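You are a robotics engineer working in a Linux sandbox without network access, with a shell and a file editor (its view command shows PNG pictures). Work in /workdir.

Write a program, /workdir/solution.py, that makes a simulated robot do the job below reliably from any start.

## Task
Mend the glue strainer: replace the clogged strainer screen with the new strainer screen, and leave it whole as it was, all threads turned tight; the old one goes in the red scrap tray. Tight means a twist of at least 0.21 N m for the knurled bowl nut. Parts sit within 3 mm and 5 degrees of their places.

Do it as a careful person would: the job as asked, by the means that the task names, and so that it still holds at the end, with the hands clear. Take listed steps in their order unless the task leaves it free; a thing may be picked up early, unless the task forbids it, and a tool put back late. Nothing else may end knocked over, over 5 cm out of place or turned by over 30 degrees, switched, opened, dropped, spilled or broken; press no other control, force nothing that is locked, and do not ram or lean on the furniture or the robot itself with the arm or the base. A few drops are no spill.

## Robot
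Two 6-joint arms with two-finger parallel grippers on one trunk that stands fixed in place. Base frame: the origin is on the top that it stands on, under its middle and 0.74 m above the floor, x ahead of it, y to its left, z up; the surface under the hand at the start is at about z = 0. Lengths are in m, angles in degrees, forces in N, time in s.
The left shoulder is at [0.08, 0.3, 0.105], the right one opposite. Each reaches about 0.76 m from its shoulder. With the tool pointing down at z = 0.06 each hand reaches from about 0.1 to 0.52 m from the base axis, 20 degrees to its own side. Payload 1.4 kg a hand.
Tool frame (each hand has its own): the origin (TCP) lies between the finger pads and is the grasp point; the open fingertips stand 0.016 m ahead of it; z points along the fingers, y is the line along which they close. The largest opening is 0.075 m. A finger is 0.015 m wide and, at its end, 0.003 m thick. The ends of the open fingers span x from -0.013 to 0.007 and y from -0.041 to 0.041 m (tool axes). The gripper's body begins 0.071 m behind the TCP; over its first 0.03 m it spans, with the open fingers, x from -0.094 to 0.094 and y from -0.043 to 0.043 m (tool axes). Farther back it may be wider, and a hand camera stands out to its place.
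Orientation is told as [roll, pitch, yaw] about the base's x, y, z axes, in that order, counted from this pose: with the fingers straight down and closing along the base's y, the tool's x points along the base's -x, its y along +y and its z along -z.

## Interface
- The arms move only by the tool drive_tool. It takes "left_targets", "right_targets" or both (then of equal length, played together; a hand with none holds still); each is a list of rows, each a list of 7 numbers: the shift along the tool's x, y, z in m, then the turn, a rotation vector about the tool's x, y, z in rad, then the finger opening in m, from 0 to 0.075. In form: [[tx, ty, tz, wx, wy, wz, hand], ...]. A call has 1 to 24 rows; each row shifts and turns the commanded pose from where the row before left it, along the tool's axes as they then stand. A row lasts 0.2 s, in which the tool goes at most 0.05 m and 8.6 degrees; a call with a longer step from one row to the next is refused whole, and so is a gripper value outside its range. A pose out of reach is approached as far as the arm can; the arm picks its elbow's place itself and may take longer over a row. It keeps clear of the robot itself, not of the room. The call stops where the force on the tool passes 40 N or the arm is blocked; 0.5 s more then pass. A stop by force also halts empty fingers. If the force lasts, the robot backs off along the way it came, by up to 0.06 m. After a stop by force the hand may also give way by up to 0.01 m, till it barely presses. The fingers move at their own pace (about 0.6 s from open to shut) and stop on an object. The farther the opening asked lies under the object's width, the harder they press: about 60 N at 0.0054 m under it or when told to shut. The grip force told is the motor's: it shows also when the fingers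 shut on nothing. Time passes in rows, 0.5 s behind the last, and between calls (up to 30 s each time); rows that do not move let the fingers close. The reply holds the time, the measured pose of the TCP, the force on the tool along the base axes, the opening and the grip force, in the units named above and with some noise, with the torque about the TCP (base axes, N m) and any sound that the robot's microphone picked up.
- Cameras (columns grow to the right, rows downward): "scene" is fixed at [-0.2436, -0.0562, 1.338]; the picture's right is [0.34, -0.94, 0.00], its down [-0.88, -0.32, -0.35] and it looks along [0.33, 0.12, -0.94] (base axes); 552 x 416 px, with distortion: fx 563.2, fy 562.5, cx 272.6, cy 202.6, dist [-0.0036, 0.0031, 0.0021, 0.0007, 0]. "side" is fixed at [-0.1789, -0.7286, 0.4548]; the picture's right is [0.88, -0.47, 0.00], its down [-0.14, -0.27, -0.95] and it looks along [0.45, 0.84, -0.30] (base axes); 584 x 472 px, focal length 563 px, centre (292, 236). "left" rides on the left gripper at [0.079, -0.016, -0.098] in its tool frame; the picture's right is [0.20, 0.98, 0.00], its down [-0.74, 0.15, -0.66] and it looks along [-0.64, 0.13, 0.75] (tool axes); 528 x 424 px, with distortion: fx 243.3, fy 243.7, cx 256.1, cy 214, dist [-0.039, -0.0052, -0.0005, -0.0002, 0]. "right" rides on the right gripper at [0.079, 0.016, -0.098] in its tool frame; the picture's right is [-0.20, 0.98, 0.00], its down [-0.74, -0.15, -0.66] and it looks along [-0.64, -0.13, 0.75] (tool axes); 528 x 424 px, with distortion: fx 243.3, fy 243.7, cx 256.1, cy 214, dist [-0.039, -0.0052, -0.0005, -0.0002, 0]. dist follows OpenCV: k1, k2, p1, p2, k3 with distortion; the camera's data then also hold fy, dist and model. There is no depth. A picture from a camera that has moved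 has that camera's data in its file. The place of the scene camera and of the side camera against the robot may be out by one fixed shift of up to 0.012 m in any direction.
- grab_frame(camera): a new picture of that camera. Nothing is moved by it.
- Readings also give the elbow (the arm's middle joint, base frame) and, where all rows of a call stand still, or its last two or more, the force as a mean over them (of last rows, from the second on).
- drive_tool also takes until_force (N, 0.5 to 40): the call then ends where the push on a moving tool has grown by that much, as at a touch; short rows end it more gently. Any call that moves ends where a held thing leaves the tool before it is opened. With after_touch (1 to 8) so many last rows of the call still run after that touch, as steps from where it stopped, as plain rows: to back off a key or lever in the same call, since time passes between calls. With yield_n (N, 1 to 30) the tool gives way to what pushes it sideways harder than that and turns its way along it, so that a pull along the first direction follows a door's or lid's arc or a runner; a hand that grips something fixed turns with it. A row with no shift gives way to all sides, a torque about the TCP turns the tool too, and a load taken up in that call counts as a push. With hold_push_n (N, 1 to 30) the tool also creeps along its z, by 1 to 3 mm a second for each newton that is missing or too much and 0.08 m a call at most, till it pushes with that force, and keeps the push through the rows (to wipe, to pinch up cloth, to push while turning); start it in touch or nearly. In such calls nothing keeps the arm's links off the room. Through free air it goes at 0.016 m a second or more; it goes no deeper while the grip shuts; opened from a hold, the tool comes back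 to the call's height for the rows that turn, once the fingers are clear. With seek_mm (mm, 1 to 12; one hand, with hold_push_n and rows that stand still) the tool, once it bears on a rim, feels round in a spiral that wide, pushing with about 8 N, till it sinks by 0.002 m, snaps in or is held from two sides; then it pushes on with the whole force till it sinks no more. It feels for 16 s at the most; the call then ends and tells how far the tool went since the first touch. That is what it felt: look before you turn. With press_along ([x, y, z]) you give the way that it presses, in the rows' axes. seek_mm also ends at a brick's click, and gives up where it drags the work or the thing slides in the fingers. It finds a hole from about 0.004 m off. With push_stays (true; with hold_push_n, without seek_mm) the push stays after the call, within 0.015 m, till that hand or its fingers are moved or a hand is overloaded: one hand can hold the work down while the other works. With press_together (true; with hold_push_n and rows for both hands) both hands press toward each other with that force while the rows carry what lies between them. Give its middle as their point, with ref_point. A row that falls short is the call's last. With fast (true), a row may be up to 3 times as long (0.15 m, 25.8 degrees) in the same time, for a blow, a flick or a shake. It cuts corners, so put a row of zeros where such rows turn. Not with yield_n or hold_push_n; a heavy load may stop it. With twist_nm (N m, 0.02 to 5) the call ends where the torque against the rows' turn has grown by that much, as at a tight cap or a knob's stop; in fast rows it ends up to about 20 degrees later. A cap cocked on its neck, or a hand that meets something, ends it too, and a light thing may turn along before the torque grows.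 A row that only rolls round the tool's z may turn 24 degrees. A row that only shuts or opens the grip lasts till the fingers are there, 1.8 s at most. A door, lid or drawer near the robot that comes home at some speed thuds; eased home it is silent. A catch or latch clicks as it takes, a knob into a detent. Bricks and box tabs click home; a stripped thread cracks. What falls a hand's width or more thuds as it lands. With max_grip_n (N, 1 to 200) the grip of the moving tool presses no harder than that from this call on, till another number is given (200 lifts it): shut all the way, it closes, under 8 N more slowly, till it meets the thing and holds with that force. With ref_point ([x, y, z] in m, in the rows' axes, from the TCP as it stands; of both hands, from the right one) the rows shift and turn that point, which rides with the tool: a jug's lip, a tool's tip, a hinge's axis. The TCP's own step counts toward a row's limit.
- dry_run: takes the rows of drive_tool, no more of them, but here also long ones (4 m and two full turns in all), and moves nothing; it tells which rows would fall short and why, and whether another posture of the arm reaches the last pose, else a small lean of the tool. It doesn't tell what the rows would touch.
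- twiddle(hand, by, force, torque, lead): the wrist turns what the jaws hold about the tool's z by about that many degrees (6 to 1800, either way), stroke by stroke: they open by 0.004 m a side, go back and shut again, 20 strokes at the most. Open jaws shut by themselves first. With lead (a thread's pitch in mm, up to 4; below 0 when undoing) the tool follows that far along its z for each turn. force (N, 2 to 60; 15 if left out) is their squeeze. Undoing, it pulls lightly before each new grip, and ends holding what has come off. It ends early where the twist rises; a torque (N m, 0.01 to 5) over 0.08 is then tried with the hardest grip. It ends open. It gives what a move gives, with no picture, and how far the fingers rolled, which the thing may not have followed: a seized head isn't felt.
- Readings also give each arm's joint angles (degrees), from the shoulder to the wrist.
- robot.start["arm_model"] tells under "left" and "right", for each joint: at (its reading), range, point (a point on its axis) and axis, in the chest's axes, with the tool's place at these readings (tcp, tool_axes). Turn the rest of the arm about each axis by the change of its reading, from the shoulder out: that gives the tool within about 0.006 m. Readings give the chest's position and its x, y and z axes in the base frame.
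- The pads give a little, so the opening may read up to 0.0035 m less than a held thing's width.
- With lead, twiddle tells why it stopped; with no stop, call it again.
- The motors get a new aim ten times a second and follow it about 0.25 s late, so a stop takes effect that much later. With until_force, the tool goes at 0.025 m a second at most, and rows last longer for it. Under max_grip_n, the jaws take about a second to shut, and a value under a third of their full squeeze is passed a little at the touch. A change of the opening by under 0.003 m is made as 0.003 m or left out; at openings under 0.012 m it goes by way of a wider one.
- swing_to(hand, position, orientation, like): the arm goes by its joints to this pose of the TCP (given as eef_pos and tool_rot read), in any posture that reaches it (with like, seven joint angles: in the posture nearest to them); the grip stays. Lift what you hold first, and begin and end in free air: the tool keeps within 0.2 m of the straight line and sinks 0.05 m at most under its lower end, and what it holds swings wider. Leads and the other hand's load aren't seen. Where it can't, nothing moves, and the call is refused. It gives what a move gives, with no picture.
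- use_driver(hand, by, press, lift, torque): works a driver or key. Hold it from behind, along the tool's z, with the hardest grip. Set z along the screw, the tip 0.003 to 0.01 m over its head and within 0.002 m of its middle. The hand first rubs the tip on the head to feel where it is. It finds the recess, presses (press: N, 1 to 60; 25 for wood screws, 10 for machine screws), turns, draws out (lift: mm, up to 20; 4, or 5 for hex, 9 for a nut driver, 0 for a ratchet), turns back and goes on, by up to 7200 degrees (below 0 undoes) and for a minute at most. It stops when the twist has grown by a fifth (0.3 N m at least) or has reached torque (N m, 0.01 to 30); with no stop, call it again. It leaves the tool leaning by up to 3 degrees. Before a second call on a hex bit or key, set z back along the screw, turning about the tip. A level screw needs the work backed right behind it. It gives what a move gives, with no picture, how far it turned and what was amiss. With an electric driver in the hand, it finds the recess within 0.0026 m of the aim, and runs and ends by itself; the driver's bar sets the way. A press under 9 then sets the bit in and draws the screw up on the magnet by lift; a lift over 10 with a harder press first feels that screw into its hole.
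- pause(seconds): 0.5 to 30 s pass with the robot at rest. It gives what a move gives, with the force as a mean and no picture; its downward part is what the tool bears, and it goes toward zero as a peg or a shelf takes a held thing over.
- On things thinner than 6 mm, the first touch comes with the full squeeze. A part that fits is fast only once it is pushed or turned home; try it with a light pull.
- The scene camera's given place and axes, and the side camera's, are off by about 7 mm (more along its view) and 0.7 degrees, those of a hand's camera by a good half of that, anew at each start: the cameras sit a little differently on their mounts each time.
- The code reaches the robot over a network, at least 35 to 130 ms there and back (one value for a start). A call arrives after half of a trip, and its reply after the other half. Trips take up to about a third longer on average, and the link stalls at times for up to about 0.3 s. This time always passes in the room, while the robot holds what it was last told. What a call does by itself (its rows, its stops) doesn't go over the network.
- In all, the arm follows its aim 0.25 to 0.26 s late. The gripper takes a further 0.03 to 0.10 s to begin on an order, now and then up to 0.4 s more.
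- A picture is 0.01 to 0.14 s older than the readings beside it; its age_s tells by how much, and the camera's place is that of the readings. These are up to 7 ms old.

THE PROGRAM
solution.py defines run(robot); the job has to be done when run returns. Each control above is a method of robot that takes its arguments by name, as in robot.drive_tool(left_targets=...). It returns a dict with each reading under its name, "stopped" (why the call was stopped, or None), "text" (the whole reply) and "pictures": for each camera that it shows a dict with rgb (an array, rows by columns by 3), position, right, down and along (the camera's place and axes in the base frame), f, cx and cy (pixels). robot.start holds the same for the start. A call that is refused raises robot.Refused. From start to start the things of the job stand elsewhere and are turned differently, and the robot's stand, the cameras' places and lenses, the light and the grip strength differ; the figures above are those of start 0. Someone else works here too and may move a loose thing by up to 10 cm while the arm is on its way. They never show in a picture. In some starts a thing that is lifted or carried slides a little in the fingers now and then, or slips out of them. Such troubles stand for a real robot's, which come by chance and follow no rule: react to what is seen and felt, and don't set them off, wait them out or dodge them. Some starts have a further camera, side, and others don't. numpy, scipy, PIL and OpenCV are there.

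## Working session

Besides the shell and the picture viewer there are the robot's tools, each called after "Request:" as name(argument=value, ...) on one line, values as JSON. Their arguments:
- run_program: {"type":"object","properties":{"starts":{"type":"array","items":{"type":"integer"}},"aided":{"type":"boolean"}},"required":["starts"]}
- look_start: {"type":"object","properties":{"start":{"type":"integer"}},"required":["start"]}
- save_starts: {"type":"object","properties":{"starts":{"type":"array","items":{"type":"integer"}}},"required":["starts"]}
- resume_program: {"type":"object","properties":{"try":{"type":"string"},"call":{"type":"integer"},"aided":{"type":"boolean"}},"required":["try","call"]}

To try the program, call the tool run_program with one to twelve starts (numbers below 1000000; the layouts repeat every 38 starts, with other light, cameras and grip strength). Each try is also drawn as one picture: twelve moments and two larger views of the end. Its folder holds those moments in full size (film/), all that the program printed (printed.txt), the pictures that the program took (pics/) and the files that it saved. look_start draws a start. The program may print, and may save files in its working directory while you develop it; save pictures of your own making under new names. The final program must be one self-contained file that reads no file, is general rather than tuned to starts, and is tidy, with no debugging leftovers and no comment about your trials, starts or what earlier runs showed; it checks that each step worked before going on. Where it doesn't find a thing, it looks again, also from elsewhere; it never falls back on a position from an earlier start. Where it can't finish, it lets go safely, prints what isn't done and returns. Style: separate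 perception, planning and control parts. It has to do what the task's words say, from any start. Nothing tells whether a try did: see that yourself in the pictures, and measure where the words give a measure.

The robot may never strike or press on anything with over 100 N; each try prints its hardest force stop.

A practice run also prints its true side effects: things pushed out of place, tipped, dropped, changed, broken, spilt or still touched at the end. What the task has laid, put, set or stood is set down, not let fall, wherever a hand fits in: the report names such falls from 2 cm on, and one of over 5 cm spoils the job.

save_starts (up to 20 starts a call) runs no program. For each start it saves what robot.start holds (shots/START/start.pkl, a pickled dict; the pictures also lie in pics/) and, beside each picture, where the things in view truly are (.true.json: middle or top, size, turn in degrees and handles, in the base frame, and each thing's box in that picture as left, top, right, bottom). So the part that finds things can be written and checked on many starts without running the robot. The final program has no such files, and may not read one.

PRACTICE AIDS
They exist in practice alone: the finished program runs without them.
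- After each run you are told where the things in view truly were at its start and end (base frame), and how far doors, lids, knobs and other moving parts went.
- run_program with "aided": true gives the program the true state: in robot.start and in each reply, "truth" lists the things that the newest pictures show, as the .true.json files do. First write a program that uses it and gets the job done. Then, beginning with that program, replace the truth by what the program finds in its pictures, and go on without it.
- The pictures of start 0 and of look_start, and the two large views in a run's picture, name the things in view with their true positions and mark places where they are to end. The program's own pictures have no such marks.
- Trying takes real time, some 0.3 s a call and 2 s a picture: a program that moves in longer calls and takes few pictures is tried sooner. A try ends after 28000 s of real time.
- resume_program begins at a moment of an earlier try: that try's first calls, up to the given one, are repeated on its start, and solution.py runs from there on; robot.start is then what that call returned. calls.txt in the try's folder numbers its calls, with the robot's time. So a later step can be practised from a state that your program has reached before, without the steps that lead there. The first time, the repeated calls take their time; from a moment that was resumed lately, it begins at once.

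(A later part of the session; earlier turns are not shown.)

```bash
cd /workdir; cat src/22_model.py src/23_finding.py
```

```text
# ---- where an arm truly is

class ArmModel:
    """How an arm truly stands, and where its camera sits, given what its motors read.

    The unknowns are fitted to pictures of the arm's own fingers and of the strainer: the joints'
    offsets and their sag under load, nudges of the camera's mount and of the arm's foot, and the
    strainer's turn.
    """
    OFFSET, SAG, MOUNT, FOOT, YAW = slice(0, 6), slice(6, 12), slice(12, 18), slice(18, 24), 24
    SPREAD = np.r_[[2 * DEG] * 6, [0.001, 0.04, 0.05, 0.07, 0.15, 0.001], [4 * MM] * 3, [0.4 * DEG] * 3,
                   [3 * MM, 3 * MM, 3 * MM, 0.4 * DEG, 0.7 * DEG, 0.1 * DEG], 0.7 * DEG]
    UNEXPLAINED = np.array([0.4 * MM] * 3 + [0.15 * DEG] * 3)

    def __init__(self, start, side):
        self.side, self.chain = side, Chain(start, side)
        self.mount = inverse(self.chain.tool) @ View(start["pictures"][side]).given
        self.values, self.covariance = 0 * self.SPREAD, np.diag(self.SPREAD ** 2)
        self.anchor = np.eye(4)     # the strainer as first found
        self.sightings = []
        self.body = self.chain      # the chain where it truly stands

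    def strainer(self, values):
        return self.anchor @ level_pose(0.0, 0.0, values[..., self.YAW])

    def foot(self, values):
        foot = pose((*self.chain.base, 0))
        return nudge(foot, values[..., self.FOOT]) @ inverse(foot)

    def error(self, q, values):
        return values[..., self.OFFSET] + values[..., self.SAG] * self.chain.levers(q)

    def true_joints(self, read):
        return read + self.error(read, self.values)

    def read_joints(self, q):
        return q - self.error(q - self.error(q, self.values), self.values)

    def true_mount(self, values=None):
        return nudge(self.mount, (self.values if values is None else values)[..., self.MOUNT])

    def camera(self, read):
        return self.body.forward(self.true_joints(read)) @ self.true_mount()

    def predict(self, read, values):
        """The camera's pose from the strainer at these readings, or from the tool if there are none."""
        if read is None:
            return self.true_mount(values)
        tool = self.foot(values) @ self.chain.forward(read + self.error(read, values))
        return inverse(self.strainer(values)) @ tool @ self.true_mount(values)

    def shift(self, read, frame, believed, values):
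        """The nudge from a fitted frame to where the unknowns put the thing, for a camera at `believed`."""
        return step_between(frame, believed @ inverse(self.predict(read, values)))

    def trials(self):
        return self.values + 1e-6 * np.eye(len(self.values) + 1, len(self.values), -1)

    def doubt(self, read, frame, believed):
        """The covariance of the pose in which the strainer, or the tool, will show."""
        shifts = self.shift(read, frame, believed, self.trials())
        rates = (shifts[1:] - shifts[0]).T / 1e-6
        return rates @ self.covariance @ rates.T + np.diag(2 * self.UNEXPLAINED) ** 2

    def note(self, read, fit, believed):
        """Learn from a fit of the strainer, or of the fingers if `read` is None."""
        loose = fit.rates * self.UNEXPLAINED * (0.3 if read is None else 1)
        soften = np.linalg.inv(np.linalg.cholesky(np.eye(6) + loose @ loose.T))
        self.sightings.append((read, fit.frame, believed, soften @ fit.rates, soften @ fit.misses))
        for _ in range(2):
            trials = self.trials()
            rows = [trials / self.SPREAD]
            for *sighting, rates, misses in self.sightings:
                off = self.shift(*sighting, trials) @ rates.T - misses
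                rows.append(off / np.sqrt(1 + off[0] @ off[0] / 25))
            off = np.hstack(rows)
            rates = (off[1:] - off[0]).T / 1e-6
            self.covariance = np.linalg.inv(rates.T @ rates)
            self.values = self.values - self.covariance @ rates.T @ off[0]
        self.correct()

    def correct(self, motion=np.eye(4)):
        """Let the arm stand where the unknowns say, moved by what a picture has shown to be left."""
        self.body = self.chain.moved(motion @ self.foot(self.values))


def learn_fingers(model, view, opening):
    """Fit the camera's mount to where a picture shows the fingers."""
    outline, start = fingers_outline(model.side, opening), np.eye(4)
    view.frame = model.true_mount()
    if not model.sightings:
        shifts = pose(np.mgrid[-15:16:1.5, -15:16:1.5, -15:16:1.5].reshape(3, -1).T * MM)
        start = shifts[likeness(view, outline.moved(shifts), 1.5).argmax()]
    fit = fit_outline(view, lambda _: outline, start, model.doubt(None, start, view.frame), (4, 3, 2))
    if fit.matched > 0.55:
        model.note(None, fit, view.frame)


def search_strainer(view, expected, doubt, stack):
    """The strainer's pose where the camera may be centimetres and degrees off: first its foot, then its lean.

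    The uppermost part that shows well helps to tell the lean, though it may have some play on the stud.
    """
    def outline_from(eye):
        helpers = [part for part in stack if not part.is_clear()][-1:]
        return Outline.join([strainer_outline(eye, stack)]
                            + [seated_outline(part, eye) for part in helpers if part.name != "nut"])

    outline = outline_from(eyes_in(expected, view))
    low, high = (outline.part((outline.weight[:, 0] > 0) & ((outline.points[:, 2] > 0.06) == up))
                 for up in (False, True))
    steps = np.mgrid[-33:34:3, -45:46:3, -24:25:8, 0:1, 0:1, -8:9:4].reshape(6, -1).T * np.repeat([MM, DEG], 3)
    leans = np.mgrid[0:1, 0:1, 0:1, -9:9.1:0.75, -9:9.1:0.75, 0:1].reshape(6, -1).T * DEG
    feet, fits = nudge(expected, steps), [fit_outline(view, outline_from, expected, doubt, (6, 4, 3, 2))]
    merit = batched(lambda some: likeness(view, low.moved(some), 1.5), feet)
    for foot in peaks(feet, merit, 8, ring(0.06, 0, 4), 7 * MM):
        frames = nudge(foot, leans)
        start = frames[likeness(view, high.moved(frames), 1.5).argmax()]
        fits.append(fit_outline(view, outline_from, start, [0.01, 0.01, 0.015, 0.04, 0.04, 0.06], (6, 5, 4, 3, 2)))
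    return max(fits, key=lambda fit: fit.matched * fit.in_sight).frame


def learn_strainer(model, view, read, stack):
    """Improve the model from a hand's picture of the strainer. Returns whether the picture showed it."""
    model.correct()
    view.frame, expected = model.camera(read), model.strainer(model.values)
    doubt = model.doubt(read, expected, view.frame)
    fit_from = partial(fit_outline, view, partial(strainer_outline, stack=stack))
    if np.trace(doubt[:3, :3]) > (3 * MM) ** 2:
        fit, needed = fit_from(search_strainer(view, expected, doubt, stack), model.UNEXPLAINED, (2,)), 0.68
    else:
        fit, needed = fit_from(expected, doubt, (6, 4, 3, 2)), 0.58
    LOG('strainer', fit=fit, expected=expected)
    if fit.matched < needed or fit.in_sight < 0.4:
        return False
    model.note(read, fit, view.frame)
    seen_from = model.strainer(model.values) @ inverse(fit.frame) @ view.frame
    model.correct(seen_from @ inverse(model.camera(read)))
    view.frame = seen_from
    return True


# ---- finding things

@dataclass
class Sighting:
    thing: object       # tilted as it was seen, if it is a part
    frame: np.ndarray
    colour: float       # how well the colours agree, up to about 1
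    in_sight: float     # share of the outline that could be seen
    matched: float      # share of that which lies on an edge
    faint: float = 0.0  # what faint edges add

    def merit(self):
        return self.colour + self.matched * np.sqrt(self.in_sight) + self.faint

    def rests_like(self, other):
        """Whether two sightings of a part have its axis the same way."""
        if self.frame is None or other.frame is None:
            return False
        one, two = ((each.frame @ each.thing.shape())[:3, 2] for each in (self, other))
        return (one @ two if self.thing.one_way else abs(one @ two)) > 0.8


def agreed(rounds):
    """Of the last picture's sightings of a part, the one whose way of resting has most merit in all pictures."""
    def support(sighting):
        return sum(other.merit() for sightings in rounds for other in sightings if other.rests_like(sighting))
    return max(rounds[-1], key=support)


def grid(x_range, y_range, pitch, yaws=(0.0,)):
    """Upright poses on the top."""
    axes = np.arange(*x_range, pitch), np.arange(*y_range, pitch), yaws
    return level_pose(*(values.ravel() for values in np.meshgrid(*axes)))


def grid_round(frame, reach, pitch, yaws=(0.0,)):
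    x, y, _ = place_of(frame)
    reach = (np.ceil(reach / pitch) * pitch) * np.array([-1, 1.001])
    return grid(x + reach, y + reach, pitch, yaw_of(frame) + np.asarray(yaws))


def batched(score, frames, size=2000):
    return np.concatenate([score(some) for some in np.array_split(frames, len(frames) // size + 1)])


def edge_merits(view, looks, blur, frames):
    return likeness(view, looks.outline(eyes_in(frames, view)).moved(frames), blur)


def peaks(frames, merit, count, marks, apart):
    """The poses with most merit that put the marks some way apart."""
    marks, best = carry(frames, marks), []
    while len(best) < count and np.isfinite(merit.max()):
        best.append(merit.argmax())
        merit = np.where(np.linalg.norm(marks - marks[best[-1]], axis=-1).max(1) < apart, -np.inf, merit)
    return frames[best]


def best_frames(view, looks, frames, count):
    """The poses, some way apart, at which a thing best fits the picture."""
    colours = batched(partial(looks.colour, view), frames, 5000)
    chosen = np.argsort(-colours)[:6000 if len(frames) > 20000 else None]
    merit = colours[chosen] + batched(partial(edge_merits, view, looks, 1.5), frames[chosen])
    return peaks(frames[chosen], merit, count, np.zeros((1, 3)), 5 * MM)


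def in_view(view, thing, frames, hiders):
    middles = carry(frames, looks_of(thing).middle[None])[..., 0, :]
    return view.shows(middles) & ~blocked(view.eye(), middles, hiders)


def sight(view, thing, frames, hiders=(), count=3):
    """The best Sighting of a thing at about one of the poses."""
    looks, lean = looks_of(thing), 0.3 * DEG + view.height_doubt / 0.2
    spread = [5 * MM, 5 * MM, 0.5 * MM + view.height_doubt, lean, lean, 5 * DEG]
    frames = frames[in_view(view, thing, frames, hiders)]
    sightings = [Sighting(thing, None, 0, 0, 0)]
    for frame in best_frames(view, looks, frames, count) if len(frames) else []:
        fit = fit_outline(view, looks.outline, frame, spread, (5, 3, 2, 2)[not view.height_doubt:], hiders)
        sightings.append(Sighting(thing, fit.frame, looks.colour(view, fit.frame), fit.in_sight, fit.matched,
                                  looks.faint * edge_merits(view, looks, 1.0, fit.frame)))
    best = max(sightings, key=Sighting.merit)
    LOG('sight', thing=thing.name, n=len(frames), best=best)
    return best


def sight_in_hand(view, part, expected, grip_point):
    """The Sighting of a held part, which may have slid and tipped between the fingers. All in the tool frame."""
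    looks, about_grip = looks_of(part), pose(grip_point)
    ends = carry(part.shape(), np.outer([0, part.height], UP))
    lever = np.eye(6)
    lever[:3, 3:] = np.cross(np.eye(3), place_of(expected) - grip_point).T
    spread = lever @ np.diag(np.square([1.5 * MM, 0.4 * MM, 1.2 * MM, 0.7 * DEG, 1.5 * DEG, 0.1 * DEG])) @ lever.T

    def surprise(frames):
        moved = np.linalg.norm(carry(frames, ends) - carry(expected, ends), axis=-1).max(-1)
        return 0.12 * ramp(moved, 1 * MM, 6 * MM) + 1.5 * moved

    fits = [fit_outline(view, looks.outline, expected, spread, (5, 3, 2, 2))]
    depth = part.top() - carry(inverse(expected), grip_point[None])[0, 2]
    slides = pose(np.mgrid[-6:6.1:1, 0:1, -depth / MM - 8:8.1:1].reshape(3, -1).T * MM)
    tips = about_grip @ pose(axes=turn(np.outer(np.arange(-21, 22, 3) * DEG, [0, 1, 0]))) @ inverse(about_grip)
    frames = (tips[:, None] @ fits[0].frame @ slides).reshape(-1, 4, 4)
    merit = batched(partial(edge_merits, view, looks, 1.0), frames) - surprise(frames)
    fits += [fit_outline(view, looks.outline, frame, spread, (2, 2, 2))
             for frame in peaks(frames, merit, 6, ends, 1.5 * MM)]
    fit = max(fits, key=lambda fit: fit.matched - surprise(fit.frame))
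    return Sighting(part, fit.frame, looks.colour(view, fit.frame), fit.in_sight, fit.matched)


def hanging_poses(bowl):
    """How the bowl may hang askew, its rim against the screen and the stud in its hole or beside that."""
    depth = bowl.height - BOWL_TOP
    rests = [(0, bowl.seat + depth + lift) for lift in (3 * MM, 6 * MM)]
    rests += [(aside, STUD_TOP) for aside in np.arange(5, 21, 1.5) * MM]
    return [pose(height * UP, turn([0, np.arcsin((aside + BOWL_PLAY) / depth), 0])) @ pose((aside, 0, -depth))
            for aside, height in rests]


def perched_poses(part, below):
    """How a flat part may be cocked on the stud's tip, or lie beside the stud on the parts below it."""
    cocked = [pose((STUD_TOP + lift * MM) * UP, turn([0, lean * DEG, 0])) @ pose((aside * MM, 0, -part.height / 2))
              for lean in range(20, 46, 5) for lift in (-2, 0, 2) for aside in (0, 3)]
    return cocked + [pose((aside, 0, other.seat + other.height)) for other in below
                     for aside in np.arange(STUD_RADIUS + part.radius, other.radius, 1.5 * MM)]


def stud_poses(part, below):
    """The poses, from the strainer, in which a part may sit on the stud or be caught there."""
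    upright = pose(np.outer(np.arange(part.seat, part.entry + 3 * MM, MM), UP))
    caught = hanging_poses(part) if part.is_clear() else perched_poses(part, below) if part.is_flat() else []
    ways = level_pose(0.0, 0.0, np.arange(0, 360, 6) * DEG)
    return np.concatenate([upright] + [ways @ frame @ inverse(ways) for frame in caught])


def camera_error(view, chains, hiders):
    """The motion that puts a fixed camera right, from where it shows the robot's own feet."""
    eye = pose(view.eye())
    outline = robot_feet_outline(view.eye(), chains).behind(hiders, view.eye()).moved(inverse(eye))
    turns = np.mgrid[-3:3:0.1, -3:3:0.1, 0:1].reshape(3, -1).T * DEG @ view.frame[:3, :3].T
    frames = eye @ pose(axes=turn(turns))
    merit = likeness(view, outline.moved(frames), 1.5) - 0.02 * (np.linalg.norm(turns, axis=1) / DEG) ** 2
    fit = fit_outline(view, lambda _: outline, frames[merit.argmax()], [8 * MM] * 3 + [0.5 * DEG] * 3, (4, 3, 2))
    return eye @ inverse(fit.frame) if fit.matched > 0.5 and fit.in_sight > 0.2 else np.eye(4)


HAND_RANGE = 0.45       # how far a hand's camera can tell the parts


class Scene:
    """Where the things of the job are, as far as is known."""
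    # where to search for a thing: range of x, range of y, step, turns
    SEARCH = {LEAFLET: ((0.16, 0.52), (-0.4, 0.4), 0.008, np.arange(-39, 40, 3) * DEG),
              STRAINER: ((0.04, 0.36), (-0.3, 0.3), 0.005, np.arange(-18, 19, 6) * DEG),
              TRAY: ((-0.02, 0.44), (-0.52, 0.52), 0.008, np.arange(0, 180, 10) * DEG)}
    SHOVE = 0.115       # how far someone else may have moved a thing

    def __init__(self):
        self.stack, self.new_screen = strainer_parts()      # the stack is what sits on the stud
        self.unseated = {}      # the poses of parts on the stud that may not be down on their seats
        self.frames = {}        # of all else that stands somewhere
        self.obstacles = []     # solids where something was felt that was not seen
        self.fallen = {}        # parts that may rest any way up, with the sightings from each picture so far

    def frame(self, thing):
        if thing in self.stack:
            return self.unseated.get(thing, raised(self.frames[STRAINER], thing.seat))
        return self.frames[thing]

    def askew(self, thing):
        """The motion from sitting upright and centred to how a thing sits, if the stud goes through it."""
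        frame, strainer = self.frame(thing), self.frames[STRAINER]
        if thing not in self.unseated or apart(frame, strainer) > thing.radius:
            return np.eye(4)
        return frame @ inverse(raised(strainer, frame[2, 3]))

    def solids(self, without=(), give=0.0):
        """What stands in the way; the loose things are made smaller by how far they may give."""
        things = list(self.frames) + (self.stack if STRAINER in self.frames and STRAINER not in without else [])
        gives = {thing: give * (thing in self.frames and thing is not STRAINER) for thing in things}
        return MAST + self.obstacles + [replace(solid, pad=solid.pad - gives[thing]).moved(self.frame(thing))
                                        for thing in things if thing not in without for solid in thing.body]

    def unsafe(self):
        """Solids to keep clear of as long as a part is lost."""
        return [ROUND_STUD.moved(self.frames[STRAINER])] if set(self.fallen) - set(self.frames) else []

    def remove(self, thing):
        self.frames.pop(thing, None)
        self.unseated.pop(thing, None)
        if thing in self.stack:
            self.stack.remove(thing)

    def doubt(self, part):
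        self.fallen[part] = []

    def lose(self, part):
        self.remove(part)
        self.doubt(part)

    def knows(self, thing):
        return (thing in self.stack or thing in self.frames) and thing not in self.fallen

    def bench(self, border=0.0):
        """The range of x and of y in which the top lies."""
        return place_of(self.frames[STRAINER])[:2, None] + BENCH + [border, -border]

    def over_tray(self, frames):
        local = place_of(inverse(self.frames[TRAY]) @ frames)
        return (np.abs(local[..., :2]) < TRAY_HALF).all(-1)

    def in_tray(self, part):
        return self.knows(part) and self.knows(TRAY) and bool(self.over_tray(self.frame(part)))

    def bare_places(self):
        """Places well inside the top's edges and outside the tray."""
        frames = grid(*self.bench(0.1), 0.015)
        return place_of(frames[~self.over_tray(frames)])

    def guesses(self, thing):
        """The ways in which a thing may rest."""
        if thing not in self.fallen:
            return [thing]
        return [thing.tilted(tilt) for tilt in (STANDING, LYING, FLIPPED, -LYING)[:4 if thing.one_way else 2]]

    def search_area(self, thing):
        if not isinstance(thing, Part):
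            return self.SEARCH[thing]
        steps = (0.006, np.arange(0, 180, 15) * DEG) if thing.lies() else (0.004, [0.0])
        return *self.bench(), *steps

    def free(self, view, thing, frames):
        """Those of the poses at which nothing else stands."""
        if thing is LEAFLET:
            return frames
        gaps = [solid.distance(place_of(frames) + 12 * MM * UP) for solid in self.solids([thing]) + view.robot]
        return frames[np.min(gaps, 0) > (4 * MM if isinstance(thing, Part) else 0.03)]

    def hiders(self, view, thing):
        return self.solids([thing]) + view.robot if isinstance(thing, Part) else []

    def hides(self, view, thing):
        """Whether a picture cannot show a thing where it is taken to be."""
        return not in_view(view, thing, self.frames[thing], self.hiders(view, thing))

    def sightings(self, view, thing, frames_for, count=3):
        """The best Sighting for each way in which the thing may rest, the best of all first."""
        hiders = self.hiders(view, thing)
        return sorted((sight(view, guess, frames_for(guess), hiders, count) for guess in self.guesses(thing)),
                      key=Sighting.merit, reverse=True)

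    def sightings_anywhere(self, view, thing):
        def frames_for(guess):
            frames = grid(*self.search_area(guess))
            if view.height_doubt and isinstance(thing, Part):
                frames = frames[np.linalg.norm(place_of(frames) - view.eye(), axis=1) < HAND_RANGE]
            return self.free(view, thing, frames)

        return self.sightings(view, thing, frames_for, 5)

    def believe(self, thing, sighting, merit):
        if sighting.merit() < merit:
            return False
        x, y, z = place_of(sighting.frame)
        self.frames[thing] = level_pose(x, y, yaw_of(sighting.frame), np.clip(z, -4 * MM, 7 * MM))
        if thing in self.fallen:
            thing.tilt = sighting.thing.tilt
        return True

    def search(self, views, thing):
        """Look for a thing all over the top. Returns whether one of the pictures shows it."""
        best = max((self.sightings_anywhere(view, thing)[0] for view in views), key=Sighting.merit)
        return self.believe(thing, best, 1.25 if isinstance(thing, Part) else 0.85)

    def track(self, view, thing):
        """Look for a thing where it was, and else where someone may have put it. Returns whether it shows."""
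        was = self.frames[thing]

        def near(guess):
            yaws = np.arange(-4, 5, 4) * DEG
            if isinstance(guess, Part):
                yaws = 2 * yaws if guess.lies() and thing.lies() else self.search_area(guess)[3]
            frames = grid_round(was, 12 * MM, 2 * MM, yaws)
            return np.concatenate([raised(frames, height * view.height_doubt) for height in (-1.5, 0, 1.5)])

        def far(guess):
            return self.free(view, thing, grid_round(was, self.SHOVE, *self.search_area(guess)[2:]))

        sightings = self.sightings(view, thing, near)
        if sightings[0].merit() < 1.1:
            elsewhere = self.sightings(view, thing, far)
            if elsewhere[0].merit() > max(1.25, sightings[0].merit() + 0.3):
                sightings = elsewhere
        if thing in self.fallen and sightings[0].merit() > 1.0:
            if apart(sightings[0].frame, was) > 15 * MM:
                self.doubt(thing)
            self.fallen[thing].append(sightings)
            return self.believe(thing, agreed(self.fallen[thing]), 0.5)
        return thing not in self.fallen and self.believe(thing, sightings[0], 0.8)

    def pin_strainer(self, view):
        """Fix the strainer's pose from all that a fixed camera shows of it."""
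        fit = fit_outline(view, lambda eye: strainer_outline(eye, self.stack), self.frames[STRAINER],
                          [5 * MM, 5 * MM, 0.5 * MM, 0.3 * DEG, 0.3 * DEG, 3 * DEG], (2, 2, 2), view.robot)
        frame = fit.frame if fit.matched > 0.5 else self.frames[STRAINER]
        self.frames[STRAINER] = level_pose(*frame[:2, 3], yaw_of(frame))

    def pose_on_stud(self, views, part):
        """How a part sits or hangs on the stud above the others, or None if the pictures do not show it there."""
        strainer, part = self.frames[STRAINER], part.tilted(STANDING)
        looks, hiders = looks_of(part), [solid.moved(strainer) for solid in STRAINER.body if solid is not STUD]
        frames = strainer @ stud_poses(part, self.stack)
        merit = sum(edge_merits(view, looks, 1.5, frames) + np.minimum(looks.colour(view, frames), 0.15)
                    for view in views)
        best = frames[merit.argmax()]
        sightings = [sight(view, part, best[None], hiders) for view in views]
        LOG('onstud', part=part.name, xyz=np.r_[(place_of(best @ pose(part.height / 2 * UP)) - place_of(strainer)) / MM, best[:2, 2] / DEG], merit=merit.max() / len(views), fits=[f'{s.matched:.2f}/{s.colour:.2f}' for s in sightings])
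        return best if any(each.matched > 0.55 and each.colour > -0.1 for each in sightings) else None
```

```bash
cd /workdir; sed -n 305,482p src/50_task.py; cat tools/ed.py; cat build.py
```

```text
        place, on_stud = self.goal_place(part, goal)[None], goal is STUD_SEAT
        if on_stud and (part.tilt != STANDING or not sees_stud(pitch_of(in_hand), 4 * DEG)):
            return 0.0, -1.0
        headings, room = best_headings(self.work_space(arm, part, on_stud), place, in_hand, hover_height(on_stud),
                                       arm.chain.bearing(place)[:, None] + HEADINGS)
        return headings[0], room[0]

    def grips(self, part, play, give):
        """For each arm and lean, the grip on a part that leaves most room."""
        askew, on_stud, opening = self.scene.askew(part), part in self.scene.stack, opening_for(part, play)
        frame = inverse(askew) @ self.scene.frame(part)
        for arm in self.arms:
            space, place = self.work_space(arm, part, on_stud, opening, give), place_of(frame)
            for tilt, headings in ways_to_grip(part, frame, arm.chain.bearing(place)):
                for pitch in filter(sees_stud, PITCHES) if on_stud else PITCHES:
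                    in_hand = grip_of(part.tilted(tilt), pitch)
                    heading, room = best_headings(space, place[None], in_hand, hover_height(on_stud),
                                                  headings[None], askew)
                    tool = tool_for(place, heading[0], in_hand)
                    yield Grip(arm, part, tilt, in_hand, heading[0], opening, give, room[0], tool)

    def merit(self, grip, goal):
        """How good a grip is, in m of room; much less if it does not get the part on toward its goal."""
        held, room = grip.part.tilted(grip.tilt), min(grip.room, AMPLE)
        awkward = abs(pitch_of(grip.in_hand) - held.pitch)
        onward = AMPLE if goal is ASIDE else self.heading_at(grip.arm, held, grip.in_hand, goal)[1]
        righter = next(put_tilts(held, grip.in_hand, np.array([5 * DEG])), held.tilt)
        if onward >= ENOUGH:
            worth = min(room, onward) - 0.02 * awkward
        elif goal is STUD_SEAT and abs(resting_tilt(righter)) < abs(held.tilt):
            worth = room - 0.05 * abs(righter - resting_tilt(righter))
        else:
            worth = room - 0.02 * awkward - 0.04
        tries = sum(map(grip.resembles, self.grips_tried))
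        return worth - 0.008 * (grip.arm is not self.arms[0]) - 0.005 * tries ** 3

    def choose_grip(self, part, goal):
        """The best grip with room to take the part; where it is tight, with less room and the fingers less open."""
        for play, room, give in TIGHTER:
            grips = [grip for grip in self.grips(part, play, give) if grip.room > room]
            if grips:
                grip = max(grips, key=partial(self.merit, goal=goal))
                self.grips_tried.append(grip)
                LOG('grip', part=part.name, side=grip.arm.side, room=grip.room, play=play, give=give, tilt=grip.tilt / DEG, pitch=pitch_of(grip.in_hand) / DEG, heading=wrap(grip.heading - grip.arm.chain.bearing(place_of(self.scene.frame(part)))) / DEG)
                return grip
        raise Trouble(f"there is no room to take the {part.name}")

    def check_stack(self):
        """Make sure that the uppermost part on the stud is there, and see how it sits."""
        scene = self.scene
        for part in scene.stack[-1:]:
            frame = self.pose_on_stud(part)
            if frame is None:
                scene.lose(part)
                raise Trouble(f"the {part.name} is not on the stud")
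            if part in scene.unseated or (frame[2, 3] > part.seat + 4 * MM and part is not self.nut):
                scene.unseated[part] = frame
        self.stack_is_sure = True

    def take(self, part, goal):
        """Take a part off the stud or up from the top."""
        self.watch()
        grip = self.choose_grip(part, goal)
        self.calibrate(grip.arm)
        grip.arm.set_jaws(grip.opening)
        if part in self.scene.stack:
            self.take_off(grip)
        else:
            self.pick_up(grip)
        self.dropped.discard(part)
        self.puts_tried = 0

    def shut_on(self, arm, part, frame):
        """Shut the fingers on a part whose frame has this pose; they bring it to their middle."""
        arm.set_jaws(0, part.squeeze)
        if not arm.holds(part):
            raise Trouble(f"the fingers missed the {part.name}")
        in_hand = inverse(arm.tool()) @ frame
        in_hand = in_hand @ level_pose(0.0, 0.0, -np.arctan2(in_hand[1, 0], in_hand[1, 1]))
        grip_point = carry(inverse(in_hand), GRIP_POINT[None])[0]
        arm.load, arm.in_hand = part, in_hand @ pose([0, grip_point[1], 0])

    def take_off(self, grip):
        arm, part = grip.arm, grip.part
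        askew, frame = self.scene.askew(part), self.scene.frame(part)
        (x, y, seat), leans = place_of(inverse(askew) @ frame), askew[2, 2] < np.cos(2 * DEG)

        def upright(height):
            return tool_for(np.array([x, y, height]), grip.heading, grip.in_hand)

        self.come_over(arm, upright(hover_height(True) + 0.012 * part.is_flat()))
        self.look(arm, at_stud=True)
        if part is self.nut and not leans:
            self.unscrew(grip)
        else:
            if leans:
                arm.slide(askew @ upright(seat + part.height - part.reach + 0.015))
            arm.slide(askew @ upright(seat + 8 * MM))
            self.look(arm, at_stud=True)
            arm.close_in(askew @ upright(seat))
            arm.settle(askew @ upright(seat), 1.2 * MM)
            self.shut_on(arm, part, frame)
            if leans:
                arm.slide(upright(seat + 5 * MM), 0.004)
        self.scene.remove(part)
        self.way_back = upright(hover_height(True))
        self.back_out(arm, 0.008)
        self.look(arm)

    def pick_up(self, grip):
        arm, part, frames = grip.arm, grip.part, self.scene.frames
        x, y, z = place_of(frames[part])
        part.tilt, frames[part] = grip.tilt, level_pose(x, y, grip.heading, z)

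        def grasp(height=0.0):
            return raised(frames[part], height) @ inverse(grip.in_hand)

        def check_place(within):
            was = frames[part]
            if part in self.look_down(arm)[1]:
                self.scene.lose(part)
                raise Trouble(f"the {part.name} is not where it was")
            if apart(frames[part], was) > within:
                raise Trouble(f"the {part.name} has been moved")

        above = clear_height(part, grip.in_hand)
        self.come_over(arm, grasp(above))
        check_place(20 * MM)
        room = self.work_space(arm, part, False, grip.opening, grip.give).room(np.array([grasp(above), grasp()]))
        if room < min(grip.room, 2 * ENOUGH) - 4 * MM:
            raise Trouble(f"there is no room to take the {part.name}")
        arm.close_in(grasp(part.top() + 0.014 - tip_height(grip.in_hand)), 0.012)
        check_place(8 * MM)
        arm.close_in(grasp(3 * MM))
        arm.close_in(grasp())
        self.shut_on(arm, part, frames[part])
        self.way_back = grasp(hover_height(False))
        self.scene.remove(part)
        self.back_out(arm)
        self.look(arm)

    # ---- letting go

    def let_go(self, arm):
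        arm.set_jaws(opening_for(arm.load))
        arm.load = None

    def lower(self, arm, place, heading):
        """Bring the load down till something bears it. Returns how far above the place that is."""
        def holding(height):
            return tool_for(place + height * UP, heading, arm.in_hand)

        arm.close_in(holding(10 * MM), 0.012)
        arm.close_in(holding(-PRESS), 0.004)
        for depth in np.arange(PRESS, max(tip_height(arm.in_hand), 4 * PRESS), PRESS):
            if self.load_height(arm) < place[2] - depth + 3 * MM:
                arm.slide(holding(-depth - PRESS), 0.004)
        LOG('down', arm=arm)
        return self.load_height(arm) - place[2]

    def set_down(self, arm, place, heading, in_tray=False):
        part, scene = arm.load, self.scene
        self.come_over(arm, tool_for(place + (hover_height(False) - place[2]) * UP, heading, arm.in_hand))
        seen, _ = self.look_down(arm)
        if in_tray:
            if TRAY not in seen:
                self.way_back = None
                self.find(TRAY, arm.tool())
            if TRAY not in seen or np.linalg.norm(self.goal_place(part, SCRAP) - place) > 0.02:
                raise Trouble("the tray is not where it was")
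            place = self.goal_place(part, SCRAP)
        space = self.space(arm, opening_for(part), load=part_spheres(part, arm.in_hand))
        if space.room(tool_for(place, heading, arm.in_hand)[None]) < (0 if in_tray else ENOUGH):
            raise Trouble("the place is not free")
        miss = self.lower(arm, place, heading)
        if miss > 9 * MM and self.puts_tried <= MOST_PUTS:
            scene.obstacles.append(drum(0.03, 0, 0.02, *place[:2]))
            raise Trouble(f"the {part.name} finds no level place to rest on")
import glob
def sub(n,a,b):
    f=glob.glob('/workdir/src/'+n+'*')[0]; s=open(f).read(); assert s.count(a)==1,(f,a[:80],s.count(a)); open(f,'w').write(s.replace(a,b))
def between(n,a,b,new):
    """Replace from the start of a up to the start of b."""
    f=glob.glob('/workdir/src/'+n+'*')[0]; s=open(f).read(); assert s.count(a)==1,(f,a[:80],s.count(a))
    i=s.index(a); j=len(s) if b is None else s.index(b,i+1); open(f,'w').write(s[:i]+new+s[j:])
import sys,glob,re
mode=sys.argv[1]
s='\n\n\n'.join(open(f).read().strip('\n') for f in sorted(glob.glob('/workdir/src/*.py')))+'\n'
if mode=='final':
    s=re.sub(r'^ *LOG\(.*\n','',s,flags=re.M)
    assert 'LOG' not in s and '_true' not in s
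else:
    s+=open('/workdir/tools/devlog.py').read()+open('/workdir/tools/devhook.py').read()
    for a in sys.argv[2:]:
        if re.fullmatch(r'[\w]+:\d+',a): r,n=a.split(':'); s+=f"REPLAY=({glob.glob('/workdir/runs/'+r+'*')[0]+'/calls.pkl'!r},{n})\n"
        elif '=' in a: s+=a+'\n'
        else: s+=open(a).read()
open('/workdir/solution.py','w').write(s); compile(s,'solution.py','exec'); print(len(s.splitlines()),'lines')
```

```bash
cd /workdir; cat src/30_planning.py
```

```text
# ======================================================================================
# Planning
# ======================================================================================

GRIP_POINT = np.array([0, 0, 0.011])    # the place in the tool frame that goes on a part's axis
JOINT_MARGIN, STRETCHED = 2.5 * DEG, 20 * DEG     # the latter is an angle of the elbow
FLOOR, MARGIN = 0.06, 0.03      # on its way, a hand keeps the margin to things and to a floor over the top
ENOUGH, AMPLE = 3 * MM, 20 * MM     # room to work in
PITCHES = np.arange(-50, 51, 5) * DEG
PUT_PITCHES = {STANDING: (-10 * DEG, 55 * DEG), LYING: (-38 * DEG, 38 * DEG)}
RIGHTING_PITCH = -40 * DEG
MOST_TIPPING = 17 * DEG     # a part let go this far from a way of resting falls into it
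HEADINGS = np.arange(-130, 131, 10) * DEG       # from the way in which the arm reaches out


def tool_axes(heading, pitch):
    """Fingers down, leaning by `pitch` toward `heading` and closing level across it."""
    heading, pitch = np.broadcast_arrays(heading, pitch)
    return turn(heading[..., None] * UP) @ turn(pitch[..., None] * [0, -1, 0]) @ FINGERS_DOWN


def grip_of(part, pitch):
    """The pose of a part's frame in the tool frame when it is gripped with this lean."""
    axes = tool_axes(0.0, pitch)
    if part.lies():
        point = carry(part.shape(), np.outer([part.reach + 8.5 * MM], UP))[0]
    else:
        point = (part.reach + (FINGER_TIP - GRIP_POINT[2]) * np.cos(pitch) + 7 * MM * abs(np.sin(pitch))) * UP
    return inverse(pose(point - axes @ GRIP_POINT, axes))


def pitch_of(in_hand):
    """The hand's lean when it holds a part's frame level."""
    return np.arctan2(in_hand[2, 0], -in_hand[2, 2])


def sees_stud(pitch, slack=1 * DEG):
    """Whether the hand's camera sees the stud below it when the hand leans so."""
    return -slack < pitch < 35 * DEG + slack


def tip_height(in_hand):
    """How high the fingertips are in a held part's frame."""
    return carry(inverse(in_hand), np.outer([FINGER_TIP], UP))[0, 2]


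def is_firm(part, in_hand):
    """Whether a held part has not slid far toward the fingertips."""
    slid = tip_height(in_hand) - tip_height(grip_of(part, pitch_of(in_hand)))
    return slid < (part.height - part.reach) / 2


def retilted(part, in_hand, tilt):
    """The pose of a held part's frame in the tool frame, if the part is to be put down with another tilt."""
    return in_hand @ part.shape() @ inverse(part.tilted(tilt).shape())


def put_tilts(part, in_hand, spares):
    """The tilts with which the hand can let go of its part so that it comes to rest, the nearest to standing first.

    The hand leans less than it could by each of the spares.
    """
    for rest in (STANDING, LYING, -LYING):
        pitch, (low, high) = pitch_of(retilted(part, in_hand, rest)), PUT_PITCHES[abs(rest)]
        shorts = pitch - np.clip(pitch, low + spares, high - spares)
        yield from rest + shorts[np.abs(shorts) < MOST_TIPPING]


def resting_tilt(tilt):
    return round(tilt / LYING) * LYING


def ways_to_grip(part, frame, bearing):
    """The headings from which a part can be gripped, each with the tilt that it has as seen that way."""
    if not part.lies():
        return [(part.tilt, bearing + HEADINGS)]
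    ends = yaw_of(frame) + np.array([0, np.pi])
    return [(part.tilt, ends[:1 if part.one_way else 2]), (-part.tilt, ends[1 if part.one_way else 0:])]


def tool_for(place, heading, in_hand):
    """Tool poses that hold a part with its frame at `place`."""
    return level_pose(place[..., 0], place[..., 1], heading, place[..., 2]) @ inverse(in_hand)


class Space:
    """Where one arm is free to be, with a given opening and load, among given solids."""

    def __init__(self, model, solids, opening, load=np.empty((0, 4))):
        self.model, self.chain, self.solids = model, model.body, solids
        own = hand_spheres(model.side, opening)
        self.hand, self.bulk = np.vstack([own, load]), np.flatnonzero(own[:, 2] < -15 * MM)
        self.radii = np.r_[self.hand[:, 3], 0.045, 0.042, 0.045, 0.045, 0.045, 0.055]

    def slack(self, q):
        """How far the joints are from their ends."""
        read = self.model.read_joints(np.nan_to_num(q))
        return np.minimum(read - self.chain.low, self.chain.high - read).min(-1) - JOINT_MARGIN

    def solve(self, tools, seed=None):
        """Joint angles for true tool poses; NaN where a joint would be near its end."""
        q = self.chain.solve(tools, seed)
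        q[self.slack(q) < 0] = np.nan
        return q

    def gaps(self, q):
        """Clearance of postures (n, 6) to the floor, the arm itself and each solid: (n, 2 + solids)."""
        tool, points, _ = self.chain.skeleton(q)
        elbow, wrist = points[:, 2], points[:, 3]
        arm = [points[:, 4], wrist] + [elbow + (wrist - elbow) * u + 0.025 * UP for u in (0.75, 0.5, 0.25)]
        centres = np.concatenate([carry(tool, self.hand[:, :3]), np.stack(arm + [elbow], 1)], 1)
        hand, own = centres[:, :len(self.hand)], []
        for start, end, radius in [(points[:, 0] * [1, 1, 0], points[:, 0], 0.048),
                                   (points[:, 0], points[:, 1], 0.048), (points[:, 1], elbow, 0.038)]:
            span, offsets = (end - start)[:, None], hand - start[:, None]
            along = np.clip((offsets * span).sum(-1) / (span ** 2).sum(-1), 0, 1)
            own.append(np.linalg.norm(offsets - along[..., None] * span, axis=-1) - radius - self.hand[:, 3])
        columns = [(centres[..., 2] - self.radii).min(1) - FLOOR, np.min(own, (0, 2))]
        columns += [(solid.distance(centres) - self.radii).min(1) for solid in self.solids]
        return np.stack(columns, 1)

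    def room(self, tools):
        """The least room along each run of tool poses (..., m, 4, 4), with the fingers free to touch the top.

        Room to the arm itself counts half, joints near their ends as little room, a pose out of reach as -1.
        """
        q = self.solve(tools).reshape((-1,) + tools.shape[-3:-2] + (6,))
        reachable = np.isfinite(q).all((1, 2))
        result = np.full(len(q), -1.0)
        if reachable.any():
            q, bulk = q[reachable].reshape(-1, 6), self.hand[self.bulk]
            over_top = (carry(self.chain.forward(q), bulk[:, :3])[..., 2] - bulk[:, 3]).min(1)
            gaps = self.gaps(q)
            gaps = [gaps[:, 1] / 2, gaps[:, 2:].min(1), 2 * over_top,
                    ENOUGH + 0.2 * self.slack(q), ENOUGH + 0.05 * (q[:, 2] - STRETCHED)]
            result[reachable] = np.min(gaps, 0).reshape(reachable.sum(), -1).min(1)
        return result.reshape(tools.shape[:-3])

    def is_free(self, start, end, margin):
        """Whether the straight way between two postures keeps the margin, or what its ends keep."""
        u = np.linspace(0, 1, int(np.abs(end - start).max() / (2 * DEG)) + 3)[:, None]
        gaps = self.gaps(start + (end - start) * u)
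        first, last = np.minimum(gaps[0], margin), np.minimum(gaps[-1], margin)
        needed = np.minimum(first + (margin - first) * u, last + (margin - last) * (1 - u))
        return bool((gaps >= needed - 1.5 * MM).all())

    def stations(self, start, end, margin, count, random):
        """Free postures above and between two postures, to travel by."""
        u = random.choice([0.0, 1.0, 0.25, 0.5, 0.75], (count, 1), p=[0.3, 0.3, 0.1, 0.2, 0.1])
        steps = random.normal(size=(count, 6)) * [0.08, 0.08, 0.08, 0.1, 0.1, 0.6]
        steps[:, 2] = np.abs(steps[:, 2])
        steps *= random.uniform(0.2, 1.2, (count, 1))
        q = start + (end - start) * u
        tools = nudge(self.chain.forward(q), steps)
        outward = np.cross(unit(place_of(tools) - [*self.chain.base, 0]), UP)
        tools = nudge(tools, np.c_[np.zeros((count, 3)), outward * steps[:, 2:3] * 3])
        q = self.solve(tools, q)
        q = q[np.isfinite(q).all(1)]
        return q[self.gaps(q).min(1) >= margin] if len(q) else q

    def search(self, nodes, margin, neighbours):
        """The shortest free way from nodes[0] to nodes[1] over the others, or None."""
        lengths = np.linalg.norm((nodes[:, None] - nodes) * [1.2, 1, 1, 0.7, 0.7, 0.4], axis=-1)
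        near = lengths.argsort(1).argsort(1) <= neighbours
        lengths = np.where(near | near.T, lengths + 0.05, 0)
        checked = set()
        for _ in range(400):
            cost, before = dijkstra(lengths, indices=1, return_predecessors=True)
            if np.isinf(cost[0]):
                return None
            path = [0]
            while path[-1] != 1:
                path.append(before[path[-1]])
            for a, b in set(zip(path, path[1:])) - checked:
                if self.is_free(nodes[a], nodes[b], margin):
                    checked.add((a, b))
                else:
                    lengths[a, b] = lengths[b, a] = 0
            if checked.issuperset(zip(path, path[1:])):
                return nodes[path]
        return None

    def route(self, start, end, margin):
        """Postures that lead from start to end with the margin kept, or None."""
        if self.is_free(start, end, margin):
            return np.array([start, end])
        random = np.random.default_rng(0)
        for count, neighbours in ((200, 20), (800, 12), (1500, 30)):
            stations = self.stations(start, end, margin, count, random)
            path = self.search(np.vstack([start, end, stations]), margin, neighbours)
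            if path is not None:
                return self.search(np.vstack([start, end, path[1:-1]]), margin, len(path))
        return None


def opening_for(part, play=10 * MM):
    return min(2 * (part.radius + play), FULL_OPENING)


def hover_height(on_stud):
    """The height of a held part's frame before it goes down, or after it has come up."""
    return STUD_TOP + 12 * MM if on_stud else FLOOR + MARGIN


def clear_height(part, in_hand):
    """How far the open hand rises from its grip on a part till it is clear of the part and the floor."""
    return max(FLOOR + MARGIN, part.top() + 0.025) - tip_height(in_hand)


def upright_runs(places, headings, in_hand, top):
    """Tool poses (..., 3) that take a held part from places straight up to the height `top`."""
    rises = np.multiply.outer(top - places[..., 2], [0, 0.35, 1])
    return tool_for(places[..., None, :] + rises[..., None] * UP, headings[..., None], in_hand)


def best_headings(space, places, in_hand, top, headings, askew=np.eye(4), most=np.inf):
    """For each place (n, 3), that of its headings (n, m) with most room to work there, and that room."""
    runs = upright_runs(places[:, None], headings, in_hand, top)
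    room = space.room(runs if np.allclose(askew, np.eye(4)) else np.concatenate([runs, askew @ runs], -3))
    room, turned = np.minimum(room, most), wrap(headings - space.chain.bearing(places)[:, None])
    merit = np.minimum(room, MARGIN) - 0.2 * np.clip(room, ENOUGH, AMPLE) * turned ** 2
    best = np.arange(len(places)), merit.argmax(1)
    return headings[best], room[best]


def righting_room(space, places, part, headings):
    """The room to take a part, laid down at places (n, 3) with headings (n, m), so that it can be stood up."""
    runs = upright_runs(places[:, None], headings + np.pi * (part.tilt < 0),
                        grip_of(part.tilted(LYING), RIGHTING_PITCH), hover_height(False))
    return Space(space.model, space.solids, opening_for(part)).room(runs)


def parking_place(space, places, part, in_hand, goal, next_foot):
    """Where a held part can wait: (place, heading), clear of all else and handy for the arm that takes it on.

    A part that lies is put across the way in which the arm reaches out: then the hand can lean to either end.
    """
    away, onward = (np.linalg.norm(places[:, :2] - foot, axis=1) for foot in (space.chain.base, next_foot))
    gaps = np.min([solid.distance(places + height * UP) for solid in space.solids for height in (0.01, 0.06)], 0)
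    gaps -= np.hypot(part.radius, part.height / 2 * part.lies())
    wanted_gap = 0.07 if part.tilt == STANDING else 0.12
    merit = (np.minimum(gaps, wanted_gap) - 0.08 * np.linalg.norm(places - goal, axis=1)
             - np.maximum(onward - 0.39, 0) - 0.4 * np.maximum(0.26 - np.minimum(onward, away), 0))
    merit[(away < 0.19) | (away > 0.43) | (gaps < 0.015) | (places[:, 0] < 0.1)] = -np.inf
    order = np.argsort(-merit)[:np.isfinite(merit).sum()]
    turns = np.array([-100, -80, 80, 100]) * DEG if part.lies() else HEADINGS[1::3]
    for some in np.array_split(order, len(order) // 200 + 1) if len(order) else []:
        headings = space.chain.bearing(places[some])[:, None] + turns
        most = np.maximum(righting_room(space, places[some], part, headings), 3 * ENOUGH) if part.lies() else np.inf
        headings, room = best_headings(space, places[some], in_hand, hover_height(False), headings, most=most)
        best = (merit[some] + 3 * np.minimum(room, MARGIN)).argmax()
        if room[best] > 2 * ENOUGH:
            return places[some[best]], headings[best]
    return None


def stroke_headings(space, stud, nut, in_hand, middle):
    """The range of headings round `middle` in which the hand can turn the nut."""
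    angles = middle + np.arange(-36, 37) * 5 * DEG
    runs = upright_runs(stud + nut.seat * UP, angles, in_hand, nut.seat + THREAD_PITCH * THREAD_TURNS + 4 * MM)
    q = space.solve(runs)
    free = np.isfinite(q).all((1, 2)) & (space.gaps(np.nan_to_num(q[:, 0]))[:, 1:].min(1) > 15 * MM)
    low, high = (int(np.argmin(np.r_[side, False])) for side in (free[35::-1], free[37:]))
    while low + high > 36:
        low, high = (low - 1, high) if low > high else (low, high - 1)
    return angles[36 - low], angles[36 + high]


def viewpoints(space, points, margin, hiders=(), count=6000):
    """Postures in which the hand's camera has the points clear of the fingers, and the first one not hidden."""
    random = np.random.default_rng(0)
    places = np.c_[points[0, :2] + random.normal(0, 0.07, (count, 2)), random.uniform(0.11, 0.27, count)]
    headings = space.chain.bearing(places) + random.uniform(-100, 100, count) * DEG
    tools = pose(places, tool_axes(headings, random.uniform(0, 35, count) * DEG))
    cameras = tools @ space.model.true_mount()
    local = carry(inverse(cameras), points)
    right, down = local[..., 0] / local[..., 2], local[..., 1] / local[..., 2]
    framed = ((local[..., 2] > 0) & (np.abs(right) < 0.6) & (down > -0.72) & (down < -0.1)).all(1)
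    chosen = [i for i in np.flatnonzero(framed)[:1000] if not blocked(place_of(cameras[i]), points[0], hiders)]
    q = space.solve(tools[chosen]) if chosen else np.empty((0, 6))
    q = q[np.isfinite(q).all(1)]
    gaps = space.gaps(q) if len(q) else np.empty((0, 3))
    return q[(gaps[:, :2].min(1) > MARGIN) & (gaps[:, 2:].min(1) > margin)]


def resting_posture(space):
    """A posture high up and out to the arm's own side."""
    bearings = np.arange(30, 91, 10) * DEG * np.sign(space.chain.base[1])
    places = np.c_[space.chain.base + 0.24 * np.c_[np.cos(bearings), np.sin(bearings)], 0 * bearings + 0.18]
    q = space.chain.solve(pose(places, tool_axes(bearings, 20 * DEG)))
    room = np.minimum(space.gaps(q)[:, 2:].min(1), 0.09)
    return q[(room - 0.01 * np.abs(np.abs(bearings) - 60 * DEG)).argmax()]
```

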